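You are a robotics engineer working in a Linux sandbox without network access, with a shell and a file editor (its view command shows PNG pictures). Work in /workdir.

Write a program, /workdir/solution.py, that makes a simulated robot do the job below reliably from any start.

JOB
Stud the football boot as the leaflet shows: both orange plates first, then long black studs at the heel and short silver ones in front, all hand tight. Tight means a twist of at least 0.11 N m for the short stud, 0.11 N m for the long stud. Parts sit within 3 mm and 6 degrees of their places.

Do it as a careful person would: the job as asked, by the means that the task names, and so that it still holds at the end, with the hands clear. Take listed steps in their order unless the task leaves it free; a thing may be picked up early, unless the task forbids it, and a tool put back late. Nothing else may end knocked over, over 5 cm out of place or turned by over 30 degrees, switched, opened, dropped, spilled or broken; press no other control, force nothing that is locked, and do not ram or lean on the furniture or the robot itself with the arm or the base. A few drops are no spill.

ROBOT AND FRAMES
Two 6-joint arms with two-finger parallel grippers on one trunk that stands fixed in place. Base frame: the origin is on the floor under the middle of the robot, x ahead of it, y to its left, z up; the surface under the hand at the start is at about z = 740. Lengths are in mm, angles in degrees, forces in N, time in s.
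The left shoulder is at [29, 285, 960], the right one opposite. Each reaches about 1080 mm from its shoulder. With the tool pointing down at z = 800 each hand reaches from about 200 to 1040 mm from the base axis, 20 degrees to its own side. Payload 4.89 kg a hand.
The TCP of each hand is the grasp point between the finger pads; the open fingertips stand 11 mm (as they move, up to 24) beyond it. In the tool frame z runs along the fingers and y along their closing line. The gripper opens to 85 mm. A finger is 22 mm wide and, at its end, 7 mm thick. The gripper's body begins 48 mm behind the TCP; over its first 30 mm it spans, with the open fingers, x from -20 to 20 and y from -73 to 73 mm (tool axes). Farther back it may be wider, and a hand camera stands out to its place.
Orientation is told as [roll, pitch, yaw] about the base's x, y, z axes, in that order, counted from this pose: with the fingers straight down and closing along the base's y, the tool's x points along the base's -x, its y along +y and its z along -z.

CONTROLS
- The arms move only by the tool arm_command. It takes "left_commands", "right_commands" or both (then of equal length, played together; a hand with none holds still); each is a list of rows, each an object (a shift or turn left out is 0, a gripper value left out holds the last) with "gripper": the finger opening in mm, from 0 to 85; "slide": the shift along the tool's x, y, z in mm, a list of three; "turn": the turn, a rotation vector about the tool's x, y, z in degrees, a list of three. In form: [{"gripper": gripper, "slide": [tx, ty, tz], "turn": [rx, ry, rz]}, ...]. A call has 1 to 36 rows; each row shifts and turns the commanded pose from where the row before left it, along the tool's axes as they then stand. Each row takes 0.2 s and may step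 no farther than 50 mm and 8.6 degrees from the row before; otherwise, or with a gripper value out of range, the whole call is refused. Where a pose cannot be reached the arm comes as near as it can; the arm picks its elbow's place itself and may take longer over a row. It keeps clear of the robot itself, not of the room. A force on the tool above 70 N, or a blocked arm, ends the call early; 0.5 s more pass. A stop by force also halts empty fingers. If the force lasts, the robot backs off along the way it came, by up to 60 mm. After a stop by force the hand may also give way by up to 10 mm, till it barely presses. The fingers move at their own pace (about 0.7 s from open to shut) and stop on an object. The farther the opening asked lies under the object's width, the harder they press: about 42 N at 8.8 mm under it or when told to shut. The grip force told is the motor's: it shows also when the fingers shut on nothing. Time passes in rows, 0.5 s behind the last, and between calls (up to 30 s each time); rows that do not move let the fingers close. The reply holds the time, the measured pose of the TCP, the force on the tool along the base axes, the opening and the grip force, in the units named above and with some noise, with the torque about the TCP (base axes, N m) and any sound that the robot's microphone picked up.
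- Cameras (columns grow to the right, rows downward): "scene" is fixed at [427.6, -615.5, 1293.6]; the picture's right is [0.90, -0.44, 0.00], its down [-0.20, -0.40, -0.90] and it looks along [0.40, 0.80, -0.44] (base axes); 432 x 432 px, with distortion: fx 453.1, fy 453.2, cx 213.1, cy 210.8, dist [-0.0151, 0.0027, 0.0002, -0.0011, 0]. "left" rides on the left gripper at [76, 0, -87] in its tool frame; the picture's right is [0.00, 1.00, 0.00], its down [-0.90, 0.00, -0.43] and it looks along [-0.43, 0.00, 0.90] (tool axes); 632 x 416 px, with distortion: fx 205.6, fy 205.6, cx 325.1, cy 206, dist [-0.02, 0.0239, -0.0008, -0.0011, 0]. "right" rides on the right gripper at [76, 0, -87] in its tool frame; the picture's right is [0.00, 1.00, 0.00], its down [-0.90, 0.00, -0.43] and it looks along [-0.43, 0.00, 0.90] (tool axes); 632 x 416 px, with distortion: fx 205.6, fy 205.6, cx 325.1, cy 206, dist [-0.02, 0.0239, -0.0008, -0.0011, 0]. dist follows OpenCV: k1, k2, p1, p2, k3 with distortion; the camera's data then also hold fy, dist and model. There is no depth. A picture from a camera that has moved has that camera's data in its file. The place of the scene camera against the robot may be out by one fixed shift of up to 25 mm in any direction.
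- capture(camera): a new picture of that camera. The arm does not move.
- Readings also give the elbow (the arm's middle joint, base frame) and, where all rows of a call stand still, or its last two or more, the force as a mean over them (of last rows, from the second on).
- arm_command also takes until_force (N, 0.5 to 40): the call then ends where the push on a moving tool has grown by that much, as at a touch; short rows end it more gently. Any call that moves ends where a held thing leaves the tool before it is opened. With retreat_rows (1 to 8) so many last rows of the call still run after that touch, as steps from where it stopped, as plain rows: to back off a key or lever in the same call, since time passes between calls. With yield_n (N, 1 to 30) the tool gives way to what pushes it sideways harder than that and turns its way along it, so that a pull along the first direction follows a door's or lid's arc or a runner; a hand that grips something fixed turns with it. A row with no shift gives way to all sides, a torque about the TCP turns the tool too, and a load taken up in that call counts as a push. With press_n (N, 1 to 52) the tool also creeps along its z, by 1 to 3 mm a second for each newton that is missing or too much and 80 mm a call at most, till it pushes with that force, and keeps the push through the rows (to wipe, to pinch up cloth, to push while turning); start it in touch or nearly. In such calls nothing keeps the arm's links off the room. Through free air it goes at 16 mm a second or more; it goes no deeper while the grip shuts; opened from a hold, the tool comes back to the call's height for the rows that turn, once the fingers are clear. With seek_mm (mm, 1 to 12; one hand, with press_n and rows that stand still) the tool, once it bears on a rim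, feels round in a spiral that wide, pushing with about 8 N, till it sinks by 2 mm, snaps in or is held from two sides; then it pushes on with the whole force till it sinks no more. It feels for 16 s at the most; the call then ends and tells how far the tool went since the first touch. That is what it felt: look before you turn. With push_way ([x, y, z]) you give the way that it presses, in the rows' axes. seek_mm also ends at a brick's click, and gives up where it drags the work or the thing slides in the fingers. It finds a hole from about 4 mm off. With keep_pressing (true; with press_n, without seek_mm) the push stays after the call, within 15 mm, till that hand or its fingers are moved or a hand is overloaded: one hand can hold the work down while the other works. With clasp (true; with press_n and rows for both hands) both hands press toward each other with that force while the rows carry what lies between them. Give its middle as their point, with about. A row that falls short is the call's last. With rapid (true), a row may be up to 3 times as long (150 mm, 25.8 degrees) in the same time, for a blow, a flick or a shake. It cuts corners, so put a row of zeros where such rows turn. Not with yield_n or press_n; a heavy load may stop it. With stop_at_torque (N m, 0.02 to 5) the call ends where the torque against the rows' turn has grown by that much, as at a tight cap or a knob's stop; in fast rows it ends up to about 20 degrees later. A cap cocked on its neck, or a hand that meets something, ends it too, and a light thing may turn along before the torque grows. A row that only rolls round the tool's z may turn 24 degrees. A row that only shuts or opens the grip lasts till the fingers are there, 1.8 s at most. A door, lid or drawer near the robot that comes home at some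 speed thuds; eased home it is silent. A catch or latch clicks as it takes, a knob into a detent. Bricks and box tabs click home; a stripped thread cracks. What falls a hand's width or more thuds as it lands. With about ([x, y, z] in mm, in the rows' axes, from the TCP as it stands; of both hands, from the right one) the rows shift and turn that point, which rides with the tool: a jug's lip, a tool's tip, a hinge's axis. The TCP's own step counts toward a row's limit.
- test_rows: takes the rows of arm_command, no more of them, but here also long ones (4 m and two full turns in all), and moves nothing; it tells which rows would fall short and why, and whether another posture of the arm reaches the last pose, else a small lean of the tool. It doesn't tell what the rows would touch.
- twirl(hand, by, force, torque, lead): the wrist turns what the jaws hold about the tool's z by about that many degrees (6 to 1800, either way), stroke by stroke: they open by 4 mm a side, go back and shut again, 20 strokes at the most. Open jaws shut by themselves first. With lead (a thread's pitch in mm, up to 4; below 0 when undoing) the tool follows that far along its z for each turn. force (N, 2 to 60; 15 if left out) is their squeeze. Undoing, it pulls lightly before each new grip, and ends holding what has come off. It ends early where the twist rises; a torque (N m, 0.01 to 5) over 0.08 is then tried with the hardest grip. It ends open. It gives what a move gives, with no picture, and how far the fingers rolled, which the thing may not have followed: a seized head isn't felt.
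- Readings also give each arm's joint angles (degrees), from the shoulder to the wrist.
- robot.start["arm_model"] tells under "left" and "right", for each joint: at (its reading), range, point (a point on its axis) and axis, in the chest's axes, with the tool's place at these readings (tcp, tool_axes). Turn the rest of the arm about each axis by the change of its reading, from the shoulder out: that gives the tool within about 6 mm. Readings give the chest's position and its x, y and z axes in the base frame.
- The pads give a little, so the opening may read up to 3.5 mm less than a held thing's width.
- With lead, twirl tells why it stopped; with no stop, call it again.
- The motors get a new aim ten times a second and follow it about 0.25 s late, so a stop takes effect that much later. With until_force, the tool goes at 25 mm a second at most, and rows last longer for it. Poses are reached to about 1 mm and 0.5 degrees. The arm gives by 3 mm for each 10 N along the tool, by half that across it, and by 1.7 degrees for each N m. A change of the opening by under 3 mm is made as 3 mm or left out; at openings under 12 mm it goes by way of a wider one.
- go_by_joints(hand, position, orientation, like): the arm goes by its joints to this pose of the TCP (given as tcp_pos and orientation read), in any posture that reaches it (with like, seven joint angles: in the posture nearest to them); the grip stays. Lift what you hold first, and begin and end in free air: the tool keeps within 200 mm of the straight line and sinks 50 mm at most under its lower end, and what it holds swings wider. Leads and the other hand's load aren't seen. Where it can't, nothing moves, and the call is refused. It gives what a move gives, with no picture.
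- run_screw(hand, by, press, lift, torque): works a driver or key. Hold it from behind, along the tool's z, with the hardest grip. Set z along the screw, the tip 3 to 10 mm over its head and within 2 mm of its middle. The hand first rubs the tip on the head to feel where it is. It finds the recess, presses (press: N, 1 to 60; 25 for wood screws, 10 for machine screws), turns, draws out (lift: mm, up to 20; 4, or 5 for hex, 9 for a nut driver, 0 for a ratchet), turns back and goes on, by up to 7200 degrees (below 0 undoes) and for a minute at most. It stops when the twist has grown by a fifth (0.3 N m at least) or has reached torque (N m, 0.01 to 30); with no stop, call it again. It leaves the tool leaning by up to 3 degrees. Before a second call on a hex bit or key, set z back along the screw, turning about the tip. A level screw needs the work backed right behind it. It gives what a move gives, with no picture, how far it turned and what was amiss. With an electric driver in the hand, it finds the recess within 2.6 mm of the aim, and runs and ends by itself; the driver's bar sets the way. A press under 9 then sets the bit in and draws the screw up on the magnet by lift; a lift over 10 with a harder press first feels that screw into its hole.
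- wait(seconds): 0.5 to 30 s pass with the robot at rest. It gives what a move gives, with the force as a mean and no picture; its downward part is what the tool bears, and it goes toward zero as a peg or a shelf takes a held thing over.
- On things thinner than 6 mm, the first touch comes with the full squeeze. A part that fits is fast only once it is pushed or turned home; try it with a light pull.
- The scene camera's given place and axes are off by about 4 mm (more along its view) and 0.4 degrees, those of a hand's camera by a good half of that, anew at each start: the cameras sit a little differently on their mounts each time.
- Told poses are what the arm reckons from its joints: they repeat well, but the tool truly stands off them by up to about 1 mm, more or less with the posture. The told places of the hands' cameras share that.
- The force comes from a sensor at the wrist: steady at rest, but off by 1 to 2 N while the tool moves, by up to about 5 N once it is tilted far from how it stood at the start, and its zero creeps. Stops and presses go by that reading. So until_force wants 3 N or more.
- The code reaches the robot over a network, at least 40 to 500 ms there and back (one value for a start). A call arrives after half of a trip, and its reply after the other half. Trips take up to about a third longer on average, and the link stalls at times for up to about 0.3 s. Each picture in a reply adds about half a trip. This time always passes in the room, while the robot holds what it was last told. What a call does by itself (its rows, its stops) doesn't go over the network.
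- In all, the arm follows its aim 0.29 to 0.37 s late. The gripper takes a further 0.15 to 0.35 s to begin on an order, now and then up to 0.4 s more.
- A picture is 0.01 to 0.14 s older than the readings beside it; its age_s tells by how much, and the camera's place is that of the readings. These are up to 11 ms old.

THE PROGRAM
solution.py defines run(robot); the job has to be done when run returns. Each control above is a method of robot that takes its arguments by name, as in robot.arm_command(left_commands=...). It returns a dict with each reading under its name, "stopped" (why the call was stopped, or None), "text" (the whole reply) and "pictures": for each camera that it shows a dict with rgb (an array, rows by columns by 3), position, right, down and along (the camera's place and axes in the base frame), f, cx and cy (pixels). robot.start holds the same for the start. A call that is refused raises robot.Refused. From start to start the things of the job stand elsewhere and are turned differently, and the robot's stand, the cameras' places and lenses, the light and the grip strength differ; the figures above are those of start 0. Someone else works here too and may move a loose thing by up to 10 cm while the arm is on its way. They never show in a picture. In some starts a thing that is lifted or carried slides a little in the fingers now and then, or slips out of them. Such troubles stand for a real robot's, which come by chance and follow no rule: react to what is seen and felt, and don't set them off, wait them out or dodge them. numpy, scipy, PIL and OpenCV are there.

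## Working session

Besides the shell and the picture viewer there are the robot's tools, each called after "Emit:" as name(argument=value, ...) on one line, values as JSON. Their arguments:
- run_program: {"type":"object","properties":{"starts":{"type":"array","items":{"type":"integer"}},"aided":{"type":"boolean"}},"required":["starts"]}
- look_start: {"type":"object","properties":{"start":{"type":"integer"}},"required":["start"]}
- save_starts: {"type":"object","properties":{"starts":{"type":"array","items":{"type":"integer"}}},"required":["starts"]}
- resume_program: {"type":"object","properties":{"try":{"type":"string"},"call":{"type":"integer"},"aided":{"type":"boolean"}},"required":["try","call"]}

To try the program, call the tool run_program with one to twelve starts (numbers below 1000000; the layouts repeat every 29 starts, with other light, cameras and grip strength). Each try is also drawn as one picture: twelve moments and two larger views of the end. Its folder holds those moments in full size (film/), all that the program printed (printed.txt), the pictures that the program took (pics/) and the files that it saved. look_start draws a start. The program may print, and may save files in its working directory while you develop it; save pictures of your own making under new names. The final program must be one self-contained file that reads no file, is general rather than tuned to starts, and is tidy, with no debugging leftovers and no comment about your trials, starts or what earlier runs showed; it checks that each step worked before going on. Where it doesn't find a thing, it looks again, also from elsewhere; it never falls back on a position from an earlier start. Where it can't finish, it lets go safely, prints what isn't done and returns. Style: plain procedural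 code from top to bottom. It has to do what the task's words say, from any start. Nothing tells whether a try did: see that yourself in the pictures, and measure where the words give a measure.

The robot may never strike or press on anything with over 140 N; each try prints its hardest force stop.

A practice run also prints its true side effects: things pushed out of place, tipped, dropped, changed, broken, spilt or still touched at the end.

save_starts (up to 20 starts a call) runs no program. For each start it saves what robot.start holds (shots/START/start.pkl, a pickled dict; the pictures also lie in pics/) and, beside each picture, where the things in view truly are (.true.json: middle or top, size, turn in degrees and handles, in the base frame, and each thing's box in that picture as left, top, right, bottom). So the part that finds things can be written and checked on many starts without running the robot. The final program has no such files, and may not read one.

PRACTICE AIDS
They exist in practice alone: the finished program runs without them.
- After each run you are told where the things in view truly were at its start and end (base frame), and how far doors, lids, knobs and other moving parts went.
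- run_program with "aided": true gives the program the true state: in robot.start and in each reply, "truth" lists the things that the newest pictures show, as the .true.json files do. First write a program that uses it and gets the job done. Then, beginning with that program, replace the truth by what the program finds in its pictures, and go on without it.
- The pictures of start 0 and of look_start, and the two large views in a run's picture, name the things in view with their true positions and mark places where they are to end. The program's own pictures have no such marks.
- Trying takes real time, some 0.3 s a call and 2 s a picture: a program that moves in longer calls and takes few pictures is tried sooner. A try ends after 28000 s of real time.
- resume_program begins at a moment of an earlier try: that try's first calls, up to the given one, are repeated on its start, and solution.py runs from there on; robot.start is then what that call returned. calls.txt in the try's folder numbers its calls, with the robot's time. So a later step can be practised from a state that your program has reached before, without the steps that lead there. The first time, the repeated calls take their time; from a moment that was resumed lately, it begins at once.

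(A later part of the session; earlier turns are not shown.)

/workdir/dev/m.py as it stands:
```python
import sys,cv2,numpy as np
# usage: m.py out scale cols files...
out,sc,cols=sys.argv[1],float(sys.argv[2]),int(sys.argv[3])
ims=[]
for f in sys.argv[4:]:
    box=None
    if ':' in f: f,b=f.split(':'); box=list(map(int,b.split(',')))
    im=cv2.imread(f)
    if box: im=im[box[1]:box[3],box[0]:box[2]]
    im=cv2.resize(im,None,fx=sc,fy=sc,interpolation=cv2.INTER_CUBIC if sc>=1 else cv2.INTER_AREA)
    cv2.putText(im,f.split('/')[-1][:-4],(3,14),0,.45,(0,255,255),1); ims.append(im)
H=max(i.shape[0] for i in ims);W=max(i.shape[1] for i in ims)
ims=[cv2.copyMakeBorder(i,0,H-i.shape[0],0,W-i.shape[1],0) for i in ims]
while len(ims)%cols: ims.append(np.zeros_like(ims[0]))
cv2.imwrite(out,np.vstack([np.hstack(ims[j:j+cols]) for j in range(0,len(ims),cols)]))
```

Emit:
run_program(starts=[203,204,205,206,207,208,209,210,211,212,213,214])

```text
start 203: the program ran to its end; ended at 1440 s after 598 calls; force stops 0; side effects: none; picture: runs/054_start203/film.png
truly, at the start (base frame, mm): forefoot plate middle [739.0, 244.0, 768.0], turned -87.0 degrees; heel plate middle [842.0, 251.0, 762.0], turned -87.0 degrees; short stud middle [746.0, -61.0, 765.0], turned -101.0 degrees; short stud middle [727.0, -159.0, 765.0], turned -101.0 degrees; short stud middle [897.0, -141.0, 750.0], turned 120.0 degrees; short stud middle [789.0, -120.0, 765.0], turned -101.0 degrees; long stud middle [736.0, -110.0, 768.0], turned -101.0 degrees; long stud middle [779.0, -169.0, 768.0], turned -101.0 degrees; stud holder middle [763.0, -115.0, 750.0], turned -101.0 degrees
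truly, at the end (base frame, mm): forefoot plate middle [836.0, -12.0, 898.0], turned -90.0 degrees; heel plate middle [839.0, 132.0, 892.0], turned -90.0 degrees; short stud middle [811.0, -41.0, 900.0], turned -151.0 degrees; short stud middle [864.0, 17.0, 900.0], turned -139.0 degrees; short stud middle [857.0, -41.0, 900.0], turned -116.0 degrees; short stud middle [810.0, 17.0, 900.0], turned 162.0 degrees; long stud middle [819.0, 132.0, 903.0], turned -135.0 degrees; long stud middle [859.0, 132.0, 903.0], turned -130.0 degrees
The short stud in socket 3 bears 0.22 N m.
The short stud in socket 4 bears 0.21 N m.
The short stud in socket 5 bears 0.20 N m.
The short stud in socket 6 bears 0.23 N m.
The long stud in socket 1 bears 0.21 N m.
The long stud in socket 2 bears 0.17 N m.
Both plates are on and all six studs are tight.

start 204: the program ran to its end; ended at 1425 s after 572 calls; force stops 0; side effects: none; picture: runs/054_start204/film.png
truly, at the start (base frame, mm): forefoot plate middle [812.0, 530.0, 768.0], turned -107.0 degrees; heel plate middle [911.0, 501.0, 762.0], turned -107.0 degrees; short stud middle [711.0, 75.0, 765.0], turned -72.0 degrees; short stud middle [741.0, -20.0, 765.0], turned -72.0 degrees; short stud middle [907.0, 110.0, 750.0], turned 22.0 degrees; short stud middle [778.0, 44.0, 765.0], turned -72.0 degrees; long stud middle [726.0, 27.0, 768.0], turned -72.0 degrees; long stud middle [793.0, -4.0, 768.0], turned -72.0 degrees
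truly, at the end (base frame, mm): forefoot plate middle [835.0, 200.0, 898.0], turned -90.0 degrees; heel plate middle [838.0, 345.0, 892.0], turned -90.0 degrees; short stud middle [810.0, 229.0, 900.0], turned -112.0 degrees; short stud middle [811.0, 171.0, 900.0], turned -108.0 degrees; short stud middle [857.0, 171.0, 900.0], turned -95.0 degrees; short stud middle [864.0, 229.0, 900.0], turned -111.0 degrees; long stud middle [819.0, 344.0, 903.0], turned -95.0 degrees; long stud middle [859.0, 344.0, 903.0], turned -98.0 degrees
The short stud in socket 3 bears 0.22 N m.
The short stud in socket 4 bears 0.20 N m.
The short stud in socket 5 bears 0.22 N m.
The short stud in socket 6 bears 0.20 N m.
The long stud in socket 1 bears 0.18 N m.
The long stud in socket 2 bears 0.20 N m.
Both plates are on and all six studs are tight.

start 205: the program ran to its end; ended at 1851 s after 722 calls; force stops 0; side effects: none; picture: runs/054_start205/film.png
truly, at the start (base frame, mm): forefoot plate middle [797.0, 382.0, 768.0], turned -67.0 degrees; heel plate middle [891.0, 423.0, 762.0], turned -67.0 degrees; short stud middle [737.0, -60.0, 765.0], turned -59.0 degrees; short stud middle [789.0, -146.0, 765.0], turned -59.0 degrees; short stud middle [841.0, 4.0, 749.0], turned 120.0 degrees; short stud middle [809.0, -75.0, 765.0], turned -59.0 degrees; long stud middle [763.0, -103.0, 768.0], turned -59.0 degrees; long stud middle [835.0, -118.0, 768.0], turned -59.0 degrees
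truly, at the end (base frame, mm): forefoot plate middle [871.0, 94.0, 898.0], turned -90.0 degrees; heel plate middle [873.0, 239.0, 892.0], turned -90.0 degrees; short stud middle [846.0, 65.0, 900.0], turned -98.0 degrees; short stud middle [899.0, 123.0, 900.0], turned -100.0 degrees; short stud middle [892.0, 65.0, 900.0], turned -168.0 degrees; short stud middle [845.0, 123.0, 900.0], turned -101.0 degrees; long stud middle [854.0, 238.0, 903.0], turned -83.0 degrees; long stud middle [894.0, 238.0, 903.0], turned -93.0 degrees
The heel plate: stopped in row 3 (left hand): the held thing left the tool; the commanded pose is now the measured one.
The heel plate: neither hand can get at it.
The short stud in socket 3 bears 0.20 N m.
The short stud in socket 4 bears 0.19 N m.
The short stud in socket 5 bears 0.20 N m.
The short stud for socket 6: stopped in row 5 (right hand): the held thing left the tool; the commanded pose is now the measured one.
The short stud for socket 6: stopped in row 14 (left hand): the held thing left the tool; the commanded pose is now the measured one.
The short stud in socket 6 bears 0.16 N m.
The long stud in socket 1 bears 0.21 N m.
The long stud in socket 2 bears 0.18 N m.
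Both plates are on and all six studs are tight.

start 206: the program ran to its end; ended at 1646 s after 758 calls; force stops 0; side effects: none; picture: runs/054_start206/film.png
truly, at the start (base frame, mm): forefoot plate middle [715.0, 213.0, 768.0], turned -64.0 degrees; heel plate middle [807.0, 259.0, 762.0], turned -64.0 degrees; short stud middle [772.0, -128.0, 765.0], turned -118.0 degrees; short stud middle [724.0, -217.0, 765.0], turned -118.0 degrees; short stud middle [819.0, -154.0, 765.0], turned -118.0 degrees; short stud middle [796.0, -198.0, 765.0], turned -118.0 degrees; long stud middle [748.0, -173.0, 768.0], turned -118.0 degrees; long stud middle [821.0, -268.0, 748.0], turned -164.0 degrees; plate rest middle [755.0, 233.0, 750.0], turned -64.0 degrees
truly, at the end (base frame, mm): forefoot plate middle [871.0, -47.0, 898.0], turned -90.0 degrees; heel plate middle [874.0, 97.0, 892.0], turned -92.0 degrees; short stud middle [846.0, -76.0, 900.0], turned -166.0 degrees; short stud middle [892.0, -76.0, 900.0], turned -138.0 degrees; short stud middle [899.0, -18.0, 900.0], turned -161.0 degrees; short stud middle [845.0, -18.0, 900.0], turned -158.0 degrees; long stud middle [854.0, 97.0, 903.0], turned -143.0 degrees; long stud middle [894.0, 97.0, 903.0], turned -61.0 degrees; rail rest middle [377.0, 719.0, 749.0], turned -45.0 degrees
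The short stud in socket 3 bears 0.22 N m.
The short stud in socket 4 bears 0.16 N m.
The short stud in socket 5 bears 0.22 N m.
The short stud for socket 6: stopped in row 11 (right hand): the held thing left the tool; the commanded pose is now the measured one.
The short stud in socket 6 bears 0.18 N m.
The long stud for socket 1: stopped in row 8 (left hand): the held thing left the tool; the commanded pose is now the measured one.
The long stud in socket 1 bears 0.16 N m.
The long stud in socket 2 bears 0.17 N m.
Both plates are on and all six studs are tight.

start 207: the program ran to its end; ended at 1337 s after 601 calls; force stops 0; side effects: none; picture: runs/054_start207/film.png
truly, at the start (base frame, mm): forefoot plate middle [828.0, 276.0, 768.0], turned -53.0 degrees; heel plate middle [909.0, 339.0, 762.0], turned -53.0 degrees; short stud middle [851.0, -180.0, 765.0], turned -114.0 degrees; short stud middle [810.0, -272.0, 765.0], turned -114.0 degrees; short stud middle [965.0, -229.0, 749.0], turned 69.0 degrees; short stud middle [880.0, -248.0, 765.0], turned -114.0 degrees; long stud middle [830.0, -226.0, 768.0], turned -114.0 degrees; long stud middle [859.0, -294.0, 768.0], turned -114.0 degrees
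truly, at the end (base frame, mm): forefoot plate middle [836.0, -12.0, 898.0], turned -90.0 degrees; heel plate middle [838.0, 133.0, 892.0], turned -90.0 degrees; short stud middle [810.0, 17.0, 900.0], turned -100.0 degrees; short stud middle [811.0, -41.0, 900.0], turned -148.0 degrees; short stud middle [857.0, -41.0, 900.0], turned -115.0 degrees; short stud middle [864.0, 17.0, 900.0], turned -150.0 degrees; long stud middle [859.0, 132.0, 903.0], turned -150.0 degrees; long stud middle [819.0, 132.0, 903.0], turned -128.0 degrees
The short stud in socket 3 bears 0.23 N m.
The short stud in socket 4 bears 0.21 N m.
The short stud in socket 5 bears 0.23 N m.
The short stud in socket 6 bears 0.21 N m.
The long stud in socket 1 bears 0.19 N m.
The long stud in socket 2 bears 0.16 N m.
Both plates are on and all six studs are tight.

start 208: the program ran to its end; ended at 1410 s after 569 calls; force stops 0; side effects: none; picture: runs/054_start208/film.png
truly, at the start (base frame, mm): forefoot plate middle [737.0, 297.0, 768.0], turned -67.0 degrees; heel plate middle [831.0, 338.0, 762.0], turned -67.0 degrees; short stud middle [722.0, -188.0, 765.0], turned -127.0 degrees; short stud middle [663.0, -268.0, 765.0], turned -127.0 degrees; short stud middle [896.0, -131.0, 750.0], turned -5.0 degrees; short stud middle [736.0, -260.0, 765.0], turned -127.0 degrees; long stud middle [692.0, -228.0, 768.0], turned -127.0 degrees; long stud middle [706.0, -300.0, 768.0], turned -127.0 degrees; plate rest middle [778.0, 315.0, 750.0], turned -67.0 degrees; stud holder middle [714.0, -244.0, 750.0], turned -127.0 degrees
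truly, at the end (base frame, mm): forefoot plate middle [836.0, -12.0, 898.0], turned -90.0 degrees; heel plate middle [838.0, 133.0, 892.0], turned -90.0 degrees; short stud middle [810.0, 17.0, 900.0], turned -167.0 degrees; short stud middle [857.0, -41.0, 900.0], turned -164.0 degrees; short stud middle [811.0, -41.0, 900.0], turned -124.0 degrees; short stud middle [864.0, 17.0, 900.0], turned -157.0 degrees; long stud middle [819.0, 132.0, 903.0], turned -150.0 degrees; long stud middle [859.0, 132.0, 903.0], turned -155.0 degrees
The short stud in socket 3 bears 0.24 N m.
The short stud in socket 4 bears 0.20 N m.
The short stud in socket 5 bears 0.22 N m.
The short stud in socket 6 bears 0.24 N m.
The long stud in socket 1 bears 0.17 N m.
The long stud in socket 2 bears 0.20 N m.
Both plates are on and all six studs are tight.

start 209: the program ran to its end; ended at 1272 s after 569 calls; force stops 0; side effects: none; picture: runs/054_start209/film.png
truly, at the start (base frame, mm): forefoot plate middle [681.0, 284.0, 768.0], turned -105.0 degrees; heel plate middle [781.0, 259.0, 762.0], turned -105.0 degrees; short stud middle [771.0, -221.0, 765.0], turned -71.0 degrees; short stud middle [803.0, -316.0, 765.0], turned -71.0 degrees; short stud middle [904.0, -110.0, 750.0], turned -8.0 degrees; short stud middle [838.0, -251.0, 765.0], turned -71.0 degrees; long stud middle [787.0, -268.0, 768.0], turned -71.0 degrees; long stud middle [854.0, -298.0, 768.0], turned -71.0 degrees; plate rest middle [725.0, 274.0, 750.0], turned -105.0 degrees
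truly, at the end (base frame, mm): forefoot plate middle [836.0, -12.0, 898.0], turned -90.0 degrees; heel plate middle [838.0, 132.0, 892.0], turned -90.0 degrees; short stud middle [864.0, 17.0, 900.0], turned -106.0 degrees; short stud middle [810.0, 17.0, 900.0], turned -76.0 degrees; short stud middle [857.0, -41.0, 900.0], turned -122.0 degrees; short stud middle [811.0, -41.0, 900.0], turned -106.0 degrees; long stud middle [859.0, 132.0, 903.0], turned -104.0 degrees; long stud middle [819.0, 132.0, 903.0], turned -84.0 degrees
The short stud in socket 3 bears 0.21 N m.
The short stud in socket 4 bears 0.19 N m.
The short stud in socket 5 bears 0.21 N m.
The short stud in socket 6 bears 0.22 N m.
The long stud in socket 1 bears 0.19 N m.
The long stud in socket 2 bears 0.20 N m.
Both plates are on and all six studs are tight.

start 210: the program ran to its end; ended at 1399 s after 597 calls; force stops 0; side effects: none; picture: runs/054_start210/film.png
truly, at the start (base frame, mm): forefoot plate middle [815.0, 283.0, 768.0], turned -60.0 degrees; heel plate middle [903.0, 335.0, 762.0], turned -60.0 degrees; short stud middle [662.0, -192.0, 765.0], turned -82.0 degrees; short stud middle [676.0, -292.0, 765.0], turned -82.0 degrees; short stud middle [781.0, -168.0, 749.0], turned 105.0 degrees; short stud middle [723.0, -235.0, 765.0], turned -82.0 degrees; long stud middle [669.0, -242.0, 768.0], turned -82.0 degrees; long stud middle [729.0, -284.0, 768.0], turned -82.0 degrees; stud holder middle [696.0, -238.0, 750.0], turned -82.0 degrees
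truly, at the end (base frame, mm): forefoot plate middle [836.0, -12.0, 898.0], turned -90.0 degrees; heel plate middle [839.0, 133.0, 892.0], turned -90.0 degrees; short stud middle [811.0, -41.0, 900.0], turned -123.0 degrees; short stud middle [857.0, -41.0, 900.0], turned -85.0 degrees; short stud middle [810.0, 17.0, 900.0], turned 37.0 degrees; short stud middle [864.0, 17.0, 900.0], turned -119.0 degrees; long stud middle [819.0, 132.0, 903.0], turned -104.0 degrees; long stud middle [859.0, 132.0, 903.0], turned -113.0 degrees
The short stud in socket 3 bears 0.23 N m.
The short stud in socket 4 bears 0.21 N m.
The short stud in socket 5 bears 0.21 N m.
The short stud in socket 6 bears 0.20 N m.
The long stud in socket 1 bears 0.16 N m.
The long stud in socket 2 bears 0.21 N m.
Both plates are on and all six studs are tight.

start 211: the program ran to its end; ended at 1175 s after 550 calls; force stops 0; side effects: none; picture: runs/054_start211/film.png
truly, at the start (base frame, mm): forefoot plate middle [765.0, 297.0, 768.0], turned -129.0 degrees; heel plate middle [846.0, 234.0, 762.0], turned -129.0 degrees; short stud middle [746.0, -243.0, 765.0], turned -121.0 degrees; short stud middle [694.0, -328.0, 765.0], turned -121.0 degrees; short stud middle [865.0, -186.0, 750.0], turned 139.0 degrees; short stud middle [766.0, -313.0, 765.0], turned -121.0 degrees; long stud middle [720.0, -285.0, 768.0], turned -121.0 degrees; long stud middle [740.0, -356.0, 768.0], turned -121.0 degrees; plate rest middle [800.0, 270.0, 750.0], turned -129.0 degrees
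truly, at the end (base frame, mm): forefoot plate middle [801.0, -48.0, 898.0], turned -91.0 degrees; heel plate middle [804.0, 97.0, 892.0], turned -90.0 degrees; short stud middle [775.0, -76.0, 900.0], turned -164.0 degrees; short stud middle [821.0, -76.0, 900.0], turned -134.0 degrees; short stud middle [828.0, -18.0, 900.0], turned 112.0 degrees; short stud middle [774.0, -18.0, 900.0], turned -128.0 degrees; long stud middle [823.0, 97.0, 903.0], turned -137.0 degrees; long stud middle [783.0, 97.0, 903.0], turned -138.0 degrees
The short stud in socket 3 bears 0.22 N m.
The short stud in socket 4 bears 0.21 N m.
The short stud in socket 5 bears 0.24 N m.
The short stud in socket 6 bears 0.22 N m.
The long stud in socket 1 bears 0.19 N m.
The long stud in socket 2 bears 0.18 N m.
Both plates are on and all six studs are tight.

start 212: the program ran to its end; ended at 1313 s after 574 calls; force stops 0; side effects: none; picture: runs/054_start212/film.png
truly, at the start (base frame, mm): forefoot plate middle [701.0, 270.0, 768.0], turned -90.0 degrees; heel plate middle [804.0, 271.0, 762.0], turned -90.0 degrees; short stud middle [760.0, -224.0, 765.0], turned -63.0 degrees; short stud middle [806.0, -313.0, 765.0], turned -63.0 degrees; short stud middle [809.0, -199.0, 765.0], turned -63.0 degrees; short stud middle [831.0, -244.0, 765.0], turned -63.0 degrees; long stud middle [783.0, -268.0, 768.0], turned -63.0 degrees; long stud middle [854.0, -289.0, 768.0], turned -63.0 degrees; plate rest middle [746.0, 271.0, 750.0], turned -90.0 degrees
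truly, at the end (base frame, mm): forefoot plate middle [835.0, -12.0, 898.0], turned -90.0 degrees; heel plate middle [838.0, 132.0, 892.0], turned -90.0 degrees; short stud middle [864.0, 17.0, 900.0], turned -95.0 degrees; short stud middle [857.0, -41.0, 900.0], turned -97.0 degrees; short stud middle [810.0, 17.0, 900.0], turned -77.0 degrees; short stud middle [811.0, -41.0, 900.0], turned -99.0 degrees; long stud middle [859.0, 132.0, 903.0], turned -96.0 degrees; long stud middle [819.0, 132.0, 903.0], turned -76.0 degrees
The short stud in socket 3 bears 0.16 N m.
The short stud in socket 4 bears 0.20 N m.
The short stud in socket 5 bears 0.23 N m.
The short stud in socket 6 bears 0.23 N m.
The long stud in socket 1 bears 0.19 N m.
The long stud in socket 2 bears 0.20 N m.
Both plates are on and all six studs are tight.

start 213: the program ran to its end; ended at 1305 s after 537 calls; force stops 0; side effects: none; picture: runs/054_start213/film.png
truly, at the start (base frame, mm): forefoot plate middle [725.0, 183.0, 768.0], turned -62.0 degrees; heel plate middle [814.0, 233.0, 762.0], turned -62.0 degrees; short stud middle [641.0, -189.0, 765.0], turned -76.0 degrees; short stud middle [665.0, -286.0, 765.0], turned -76.0 degrees; short stud middle [693.0, -176.0, 765.0], turned -76.0 degrees; short stud middle [705.0, -224.0, 765.0], turned -76.0 degrees; long stud middle [653.0, -237.0, 768.0], turned -76.0 degrees; long stud middle [717.0, -273.0, 768.0], turned -76.0 degrees; stud holder middle [679.0, -231.0, 750.0], turned -76.0 degrees; plate rest middle [763.0, 205.0, 750.0], turned -62.0 degrees
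truly, at the end (base frame, mm): forefoot plate middle [800.0, -47.0, 898.0], turned -90.0 degrees; heel plate middle [803.0, 97.0, 892.0], turned -90.0 degrees; short stud middle [775.0, -76.0, 900.0], turned -119.0 degrees; short stud middle [821.0, -76.0, 900.0], turned -113.0 degrees; short stud middle [828.0, -18.0, 900.0], turned -122.0 degrees; short stud middle [774.0, -18.0, 900.0], turned -115.0 degrees; long stud middle [823.0, 97.0, 903.0], turned -103.0 degrees; long stud middle [783.0, 97.0, 903.0], turned -99.0 degrees
The short stud in socket 3 bears 0.23 N m.
The short stud in socket 4 bears 0.24 N m.
The short stud in socket 5 bears 0.22 N m.
The short stud in socket 6 bears 0.21 N m.
The long stud in socket 1 bears 0.17 N m.
The long stud in socket 2 bears 0.18 N m.
Both plates are on and all six studs are tight.

start 214: the program ran to its end; ended at 1385 s after 655 calls; force stops 0; side effects: none; picture: runs/054_start214/film.png
truly, at the start (base frame, mm): forefoot plate middle [718.0, 148.0, 768.0], turned -84.0 degrees; heel plate middle [820.0, 160.0, 762.0], turned -84.0 degrees; short stud middle [789.0, -228.0, 765.0], turned -87.0 degrees; short stud middle [794.0, -328.0, 765.0], turned -87.0 degrees; short stud middle [843.0, -226.0, 765.0], turned -87.0 degrees; short stud middle [845.0, -276.0, 765.0], turned -87.0 degrees; long stud middle [791.0, -278.0, 768.0], turned -87.0 degrees; long stud middle [880.0, -309.0, 751.0], turned -33.0 degrees; stud holder middle [818.0, -277.0, 750.0], turned -87.0 degrees
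truly, at the end (base frame, mm): forefoot plate middle [871.0, -118.0, 898.0], turned -90.0 degrees; heel plate middle [873.0, 26.0, 892.0], turned -90.0 degrees; short stud middle [846.0, -147.0, 900.0], turned -134.0 degrees; short stud middle [892.0, -147.0, 900.0], turned -97.0 degrees; short stud middle [845.0, -89.0, 900.0], turned -151.0 degrees; short stud middle [899.0, -89.0, 900.0], turned -118.0 degrees; long stud middle [854.0, 26.0, 903.0], turned -107.0 degrees; long stud middle [894.0, 26.0, 903.0], turned 50.0 degrees; rail rest middle [377.0, 648.0, 749.0], turned -45.0 degrees
The short stud in socket 3 bears 0.21 N m.
The short stud in socket 4 bears 0.19 N m.
The short stud in socket 5 bears 0.22 N m.
The short stud in socket 6 bears 0.19 N m.
The long stud in socket 1 bears 0.21 N m.
The long stud in socket 2 bears 0.20 N m.
Both plates are on and all six studs are tight.
```

```bash
cd /workdir; cmp solution.py runs/054_start214/solution.py && echo same; grep -n -i "log(\|pickle\|open(\|truth\|trial\|start [0-9]\|debug\|TODO\|sleep" solution.py; P=runs/054_start205/pics; python3 dev/m.py v/a.png 0.7 3 $(ls $P/*.png | sed -n 17,28p)
```

```text
same
593:    logs = np.log(blur(view["rgb"], 0.6) + 4)
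623:    yellow = blur(np.log(rgb[..., 1] / rgb[..., 2]), 0.7)
625:    extra = yellow - np.log(ground[..., 1] / ground[..., 2])
656:    blues = [np.log(blur(view["rgb"][..., 2], 0.7)) for view in views]
743:    light = np.log(sample(blur(view["rgb"].sum(2), 0.7), project(view, points)) + 1).reshape(41, 41)
807:    logs = np.log(cv2.warpAffine(view["rgb"], warp, (PATCH, PATCH), flags=cv2.INTER_CUBIC,
869:    logs = np.log(layers[..., :3] + 6)
1132:    plain = np.abs(np.log((red + 6) / (cv2.medianBlur(red.clip(0, 255).astype(np.uint8), 41) + 6.0))) < 0.33
```

View /workdir/v/a.png

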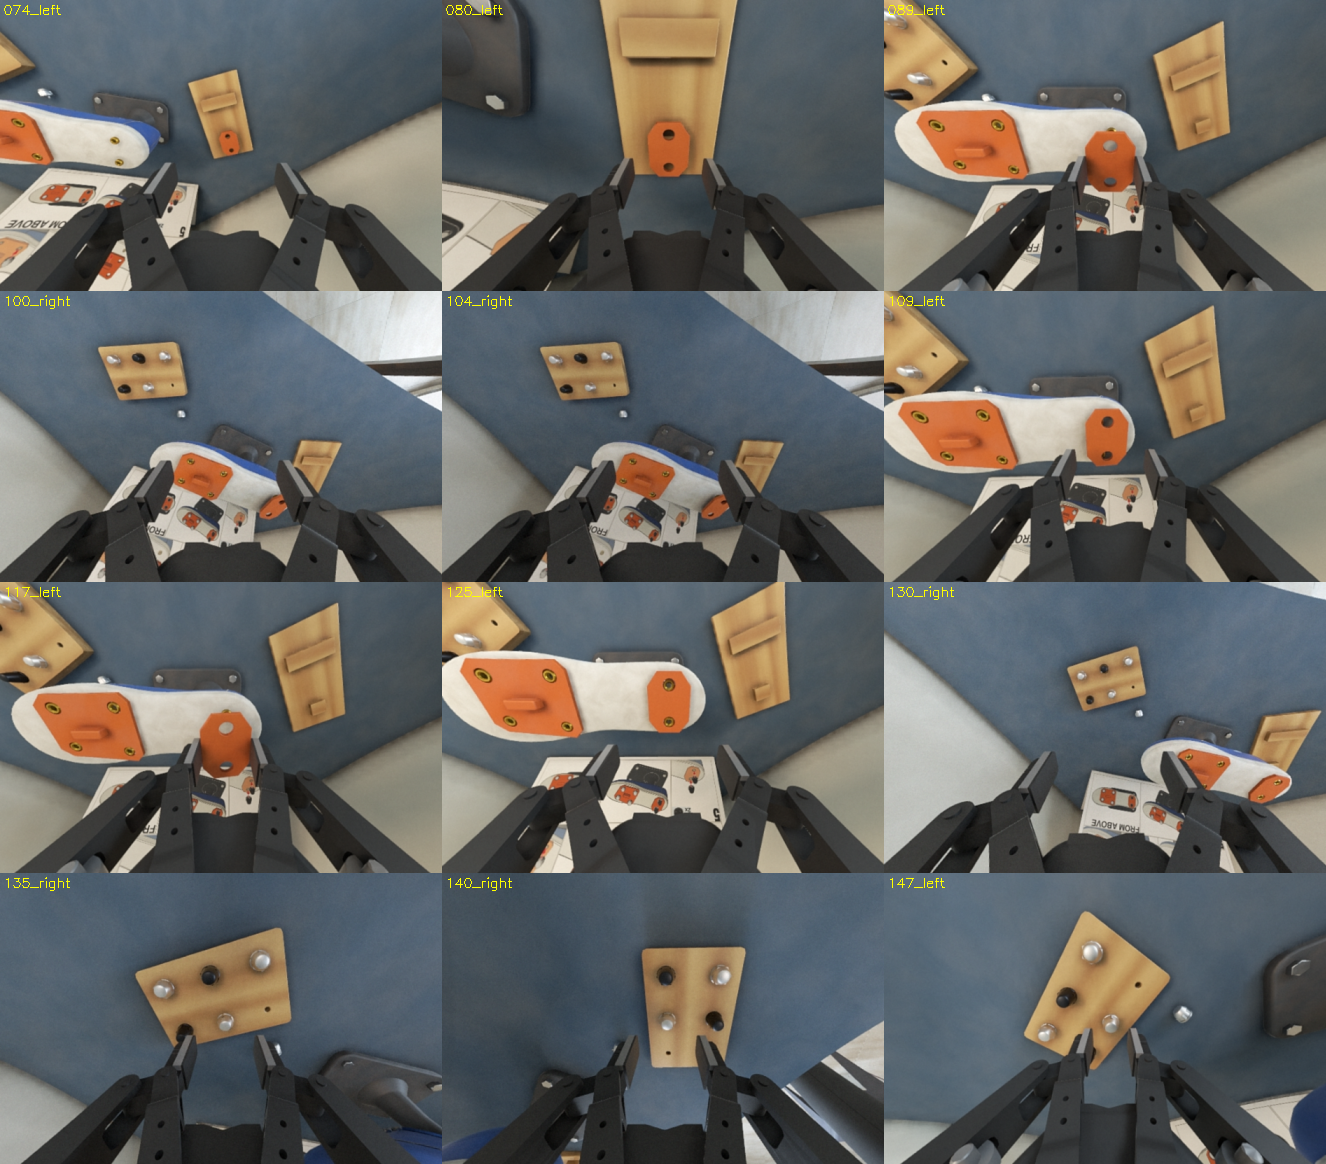

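View /workdir/runs/054_start206/film.png

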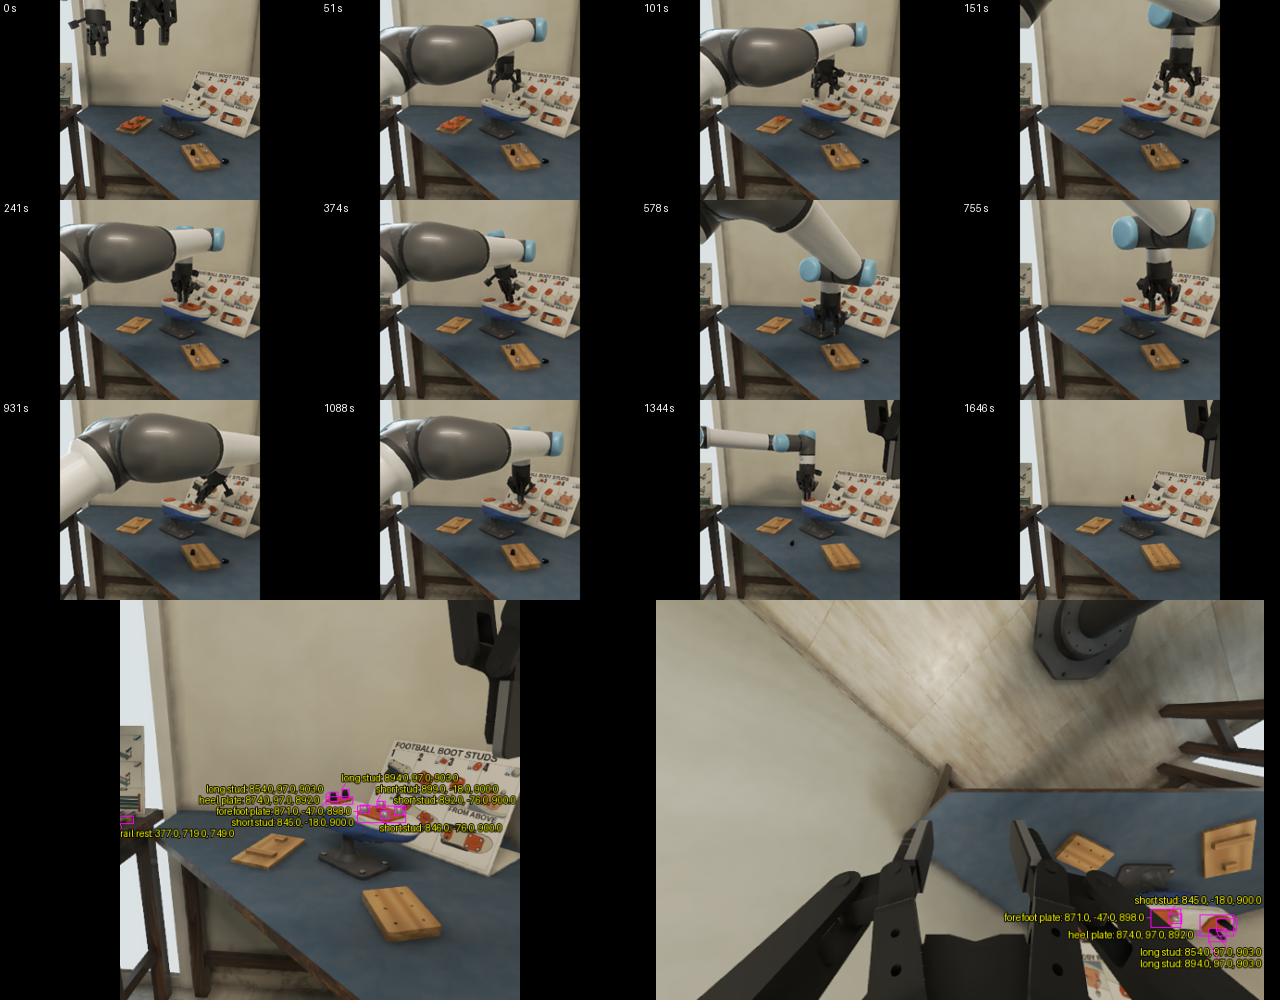

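```bash
cd /workdir; python3 - <<'P'
import cv2, glob
f = sorted(glob.glob('runs/054_start206/film/*'))
print(f[:20])
a = cv2.imread('runs/054_start206/pics/000_scene.png')
b = cv2.imread('runs/049_start195/pics/249_left.png')
c = cv2.imread('runs/049_start195/pics/267_left.png')
a = cv2.resize(a[140:310, 260:432], None, fx=4.5, fy=4.5, interpolation=cv2.INTER_CUBIC)
c = cv2.resize(cv2.rotate(c[:400, :220], cv2.ROTATE_90_CLOCKWISE), None, fx=1.9, fy=1.9, interpolation=cv2.INTER_CUBIC)
import numpy as np
out = np.zeros((a.shape[0] + c.shape[0], max(a.shape[1], c.shape[1]), 3), np.uint8)
out[:a.shape[0], :a.shape[1]] = a; out[a.shape[0]:, :c.shape[1]] = c
cv2.imwrite('v/a.png', out)
P
```

```text
['runs/054_start206/film/00_0s.png', 'runs/054_start206/film/01_51s.png', 'runs/054_start206/film/02_101s.png', 'runs/054_start206/film/03_151s.png', 'runs/054_start206/film/04_241s.png', 'runs/054_start206/film/05_374s.png', 'runs/054_start206/film/06_578s.png', 'runs/054_start206/film/07_755s.png', 'runs/054_start206/film/08_931s.png', 'runs/054_start206/film/09_1088s.png', 'runs/054_start206/film/10_1344s.png', 'runs/054_start206/film/11_1646s.png']
```

View /workdir/v/a.png

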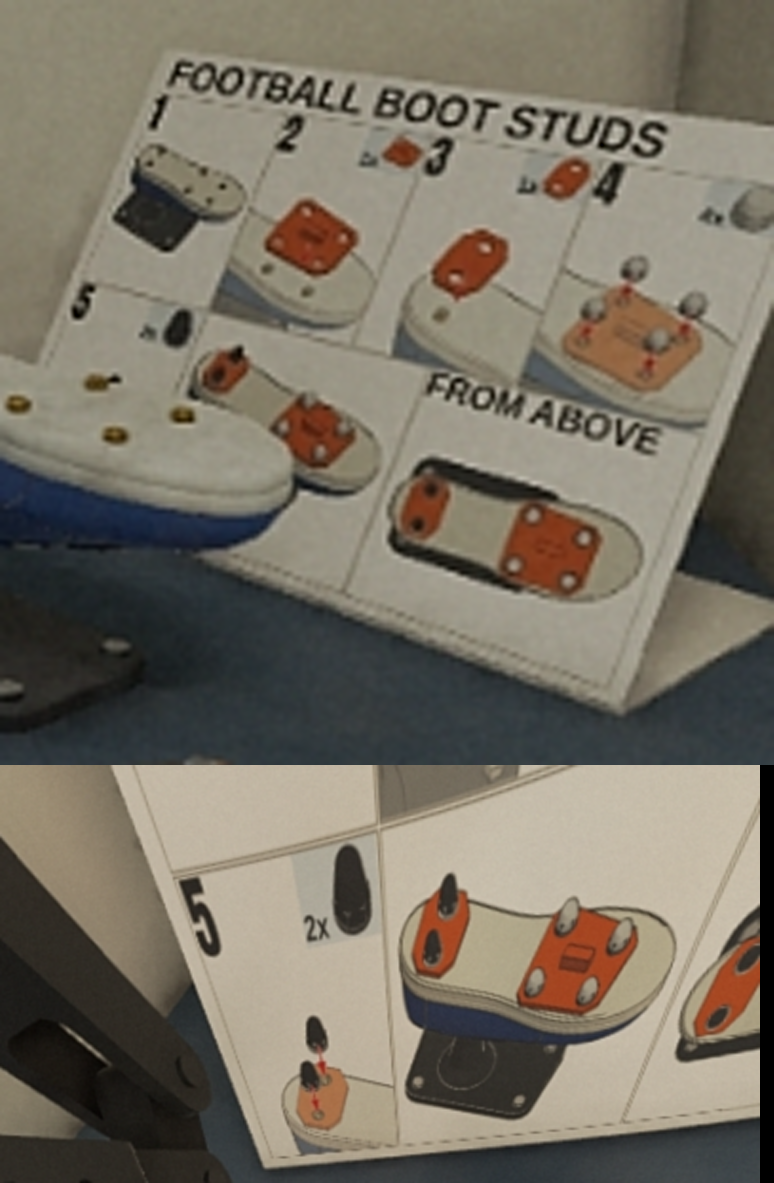

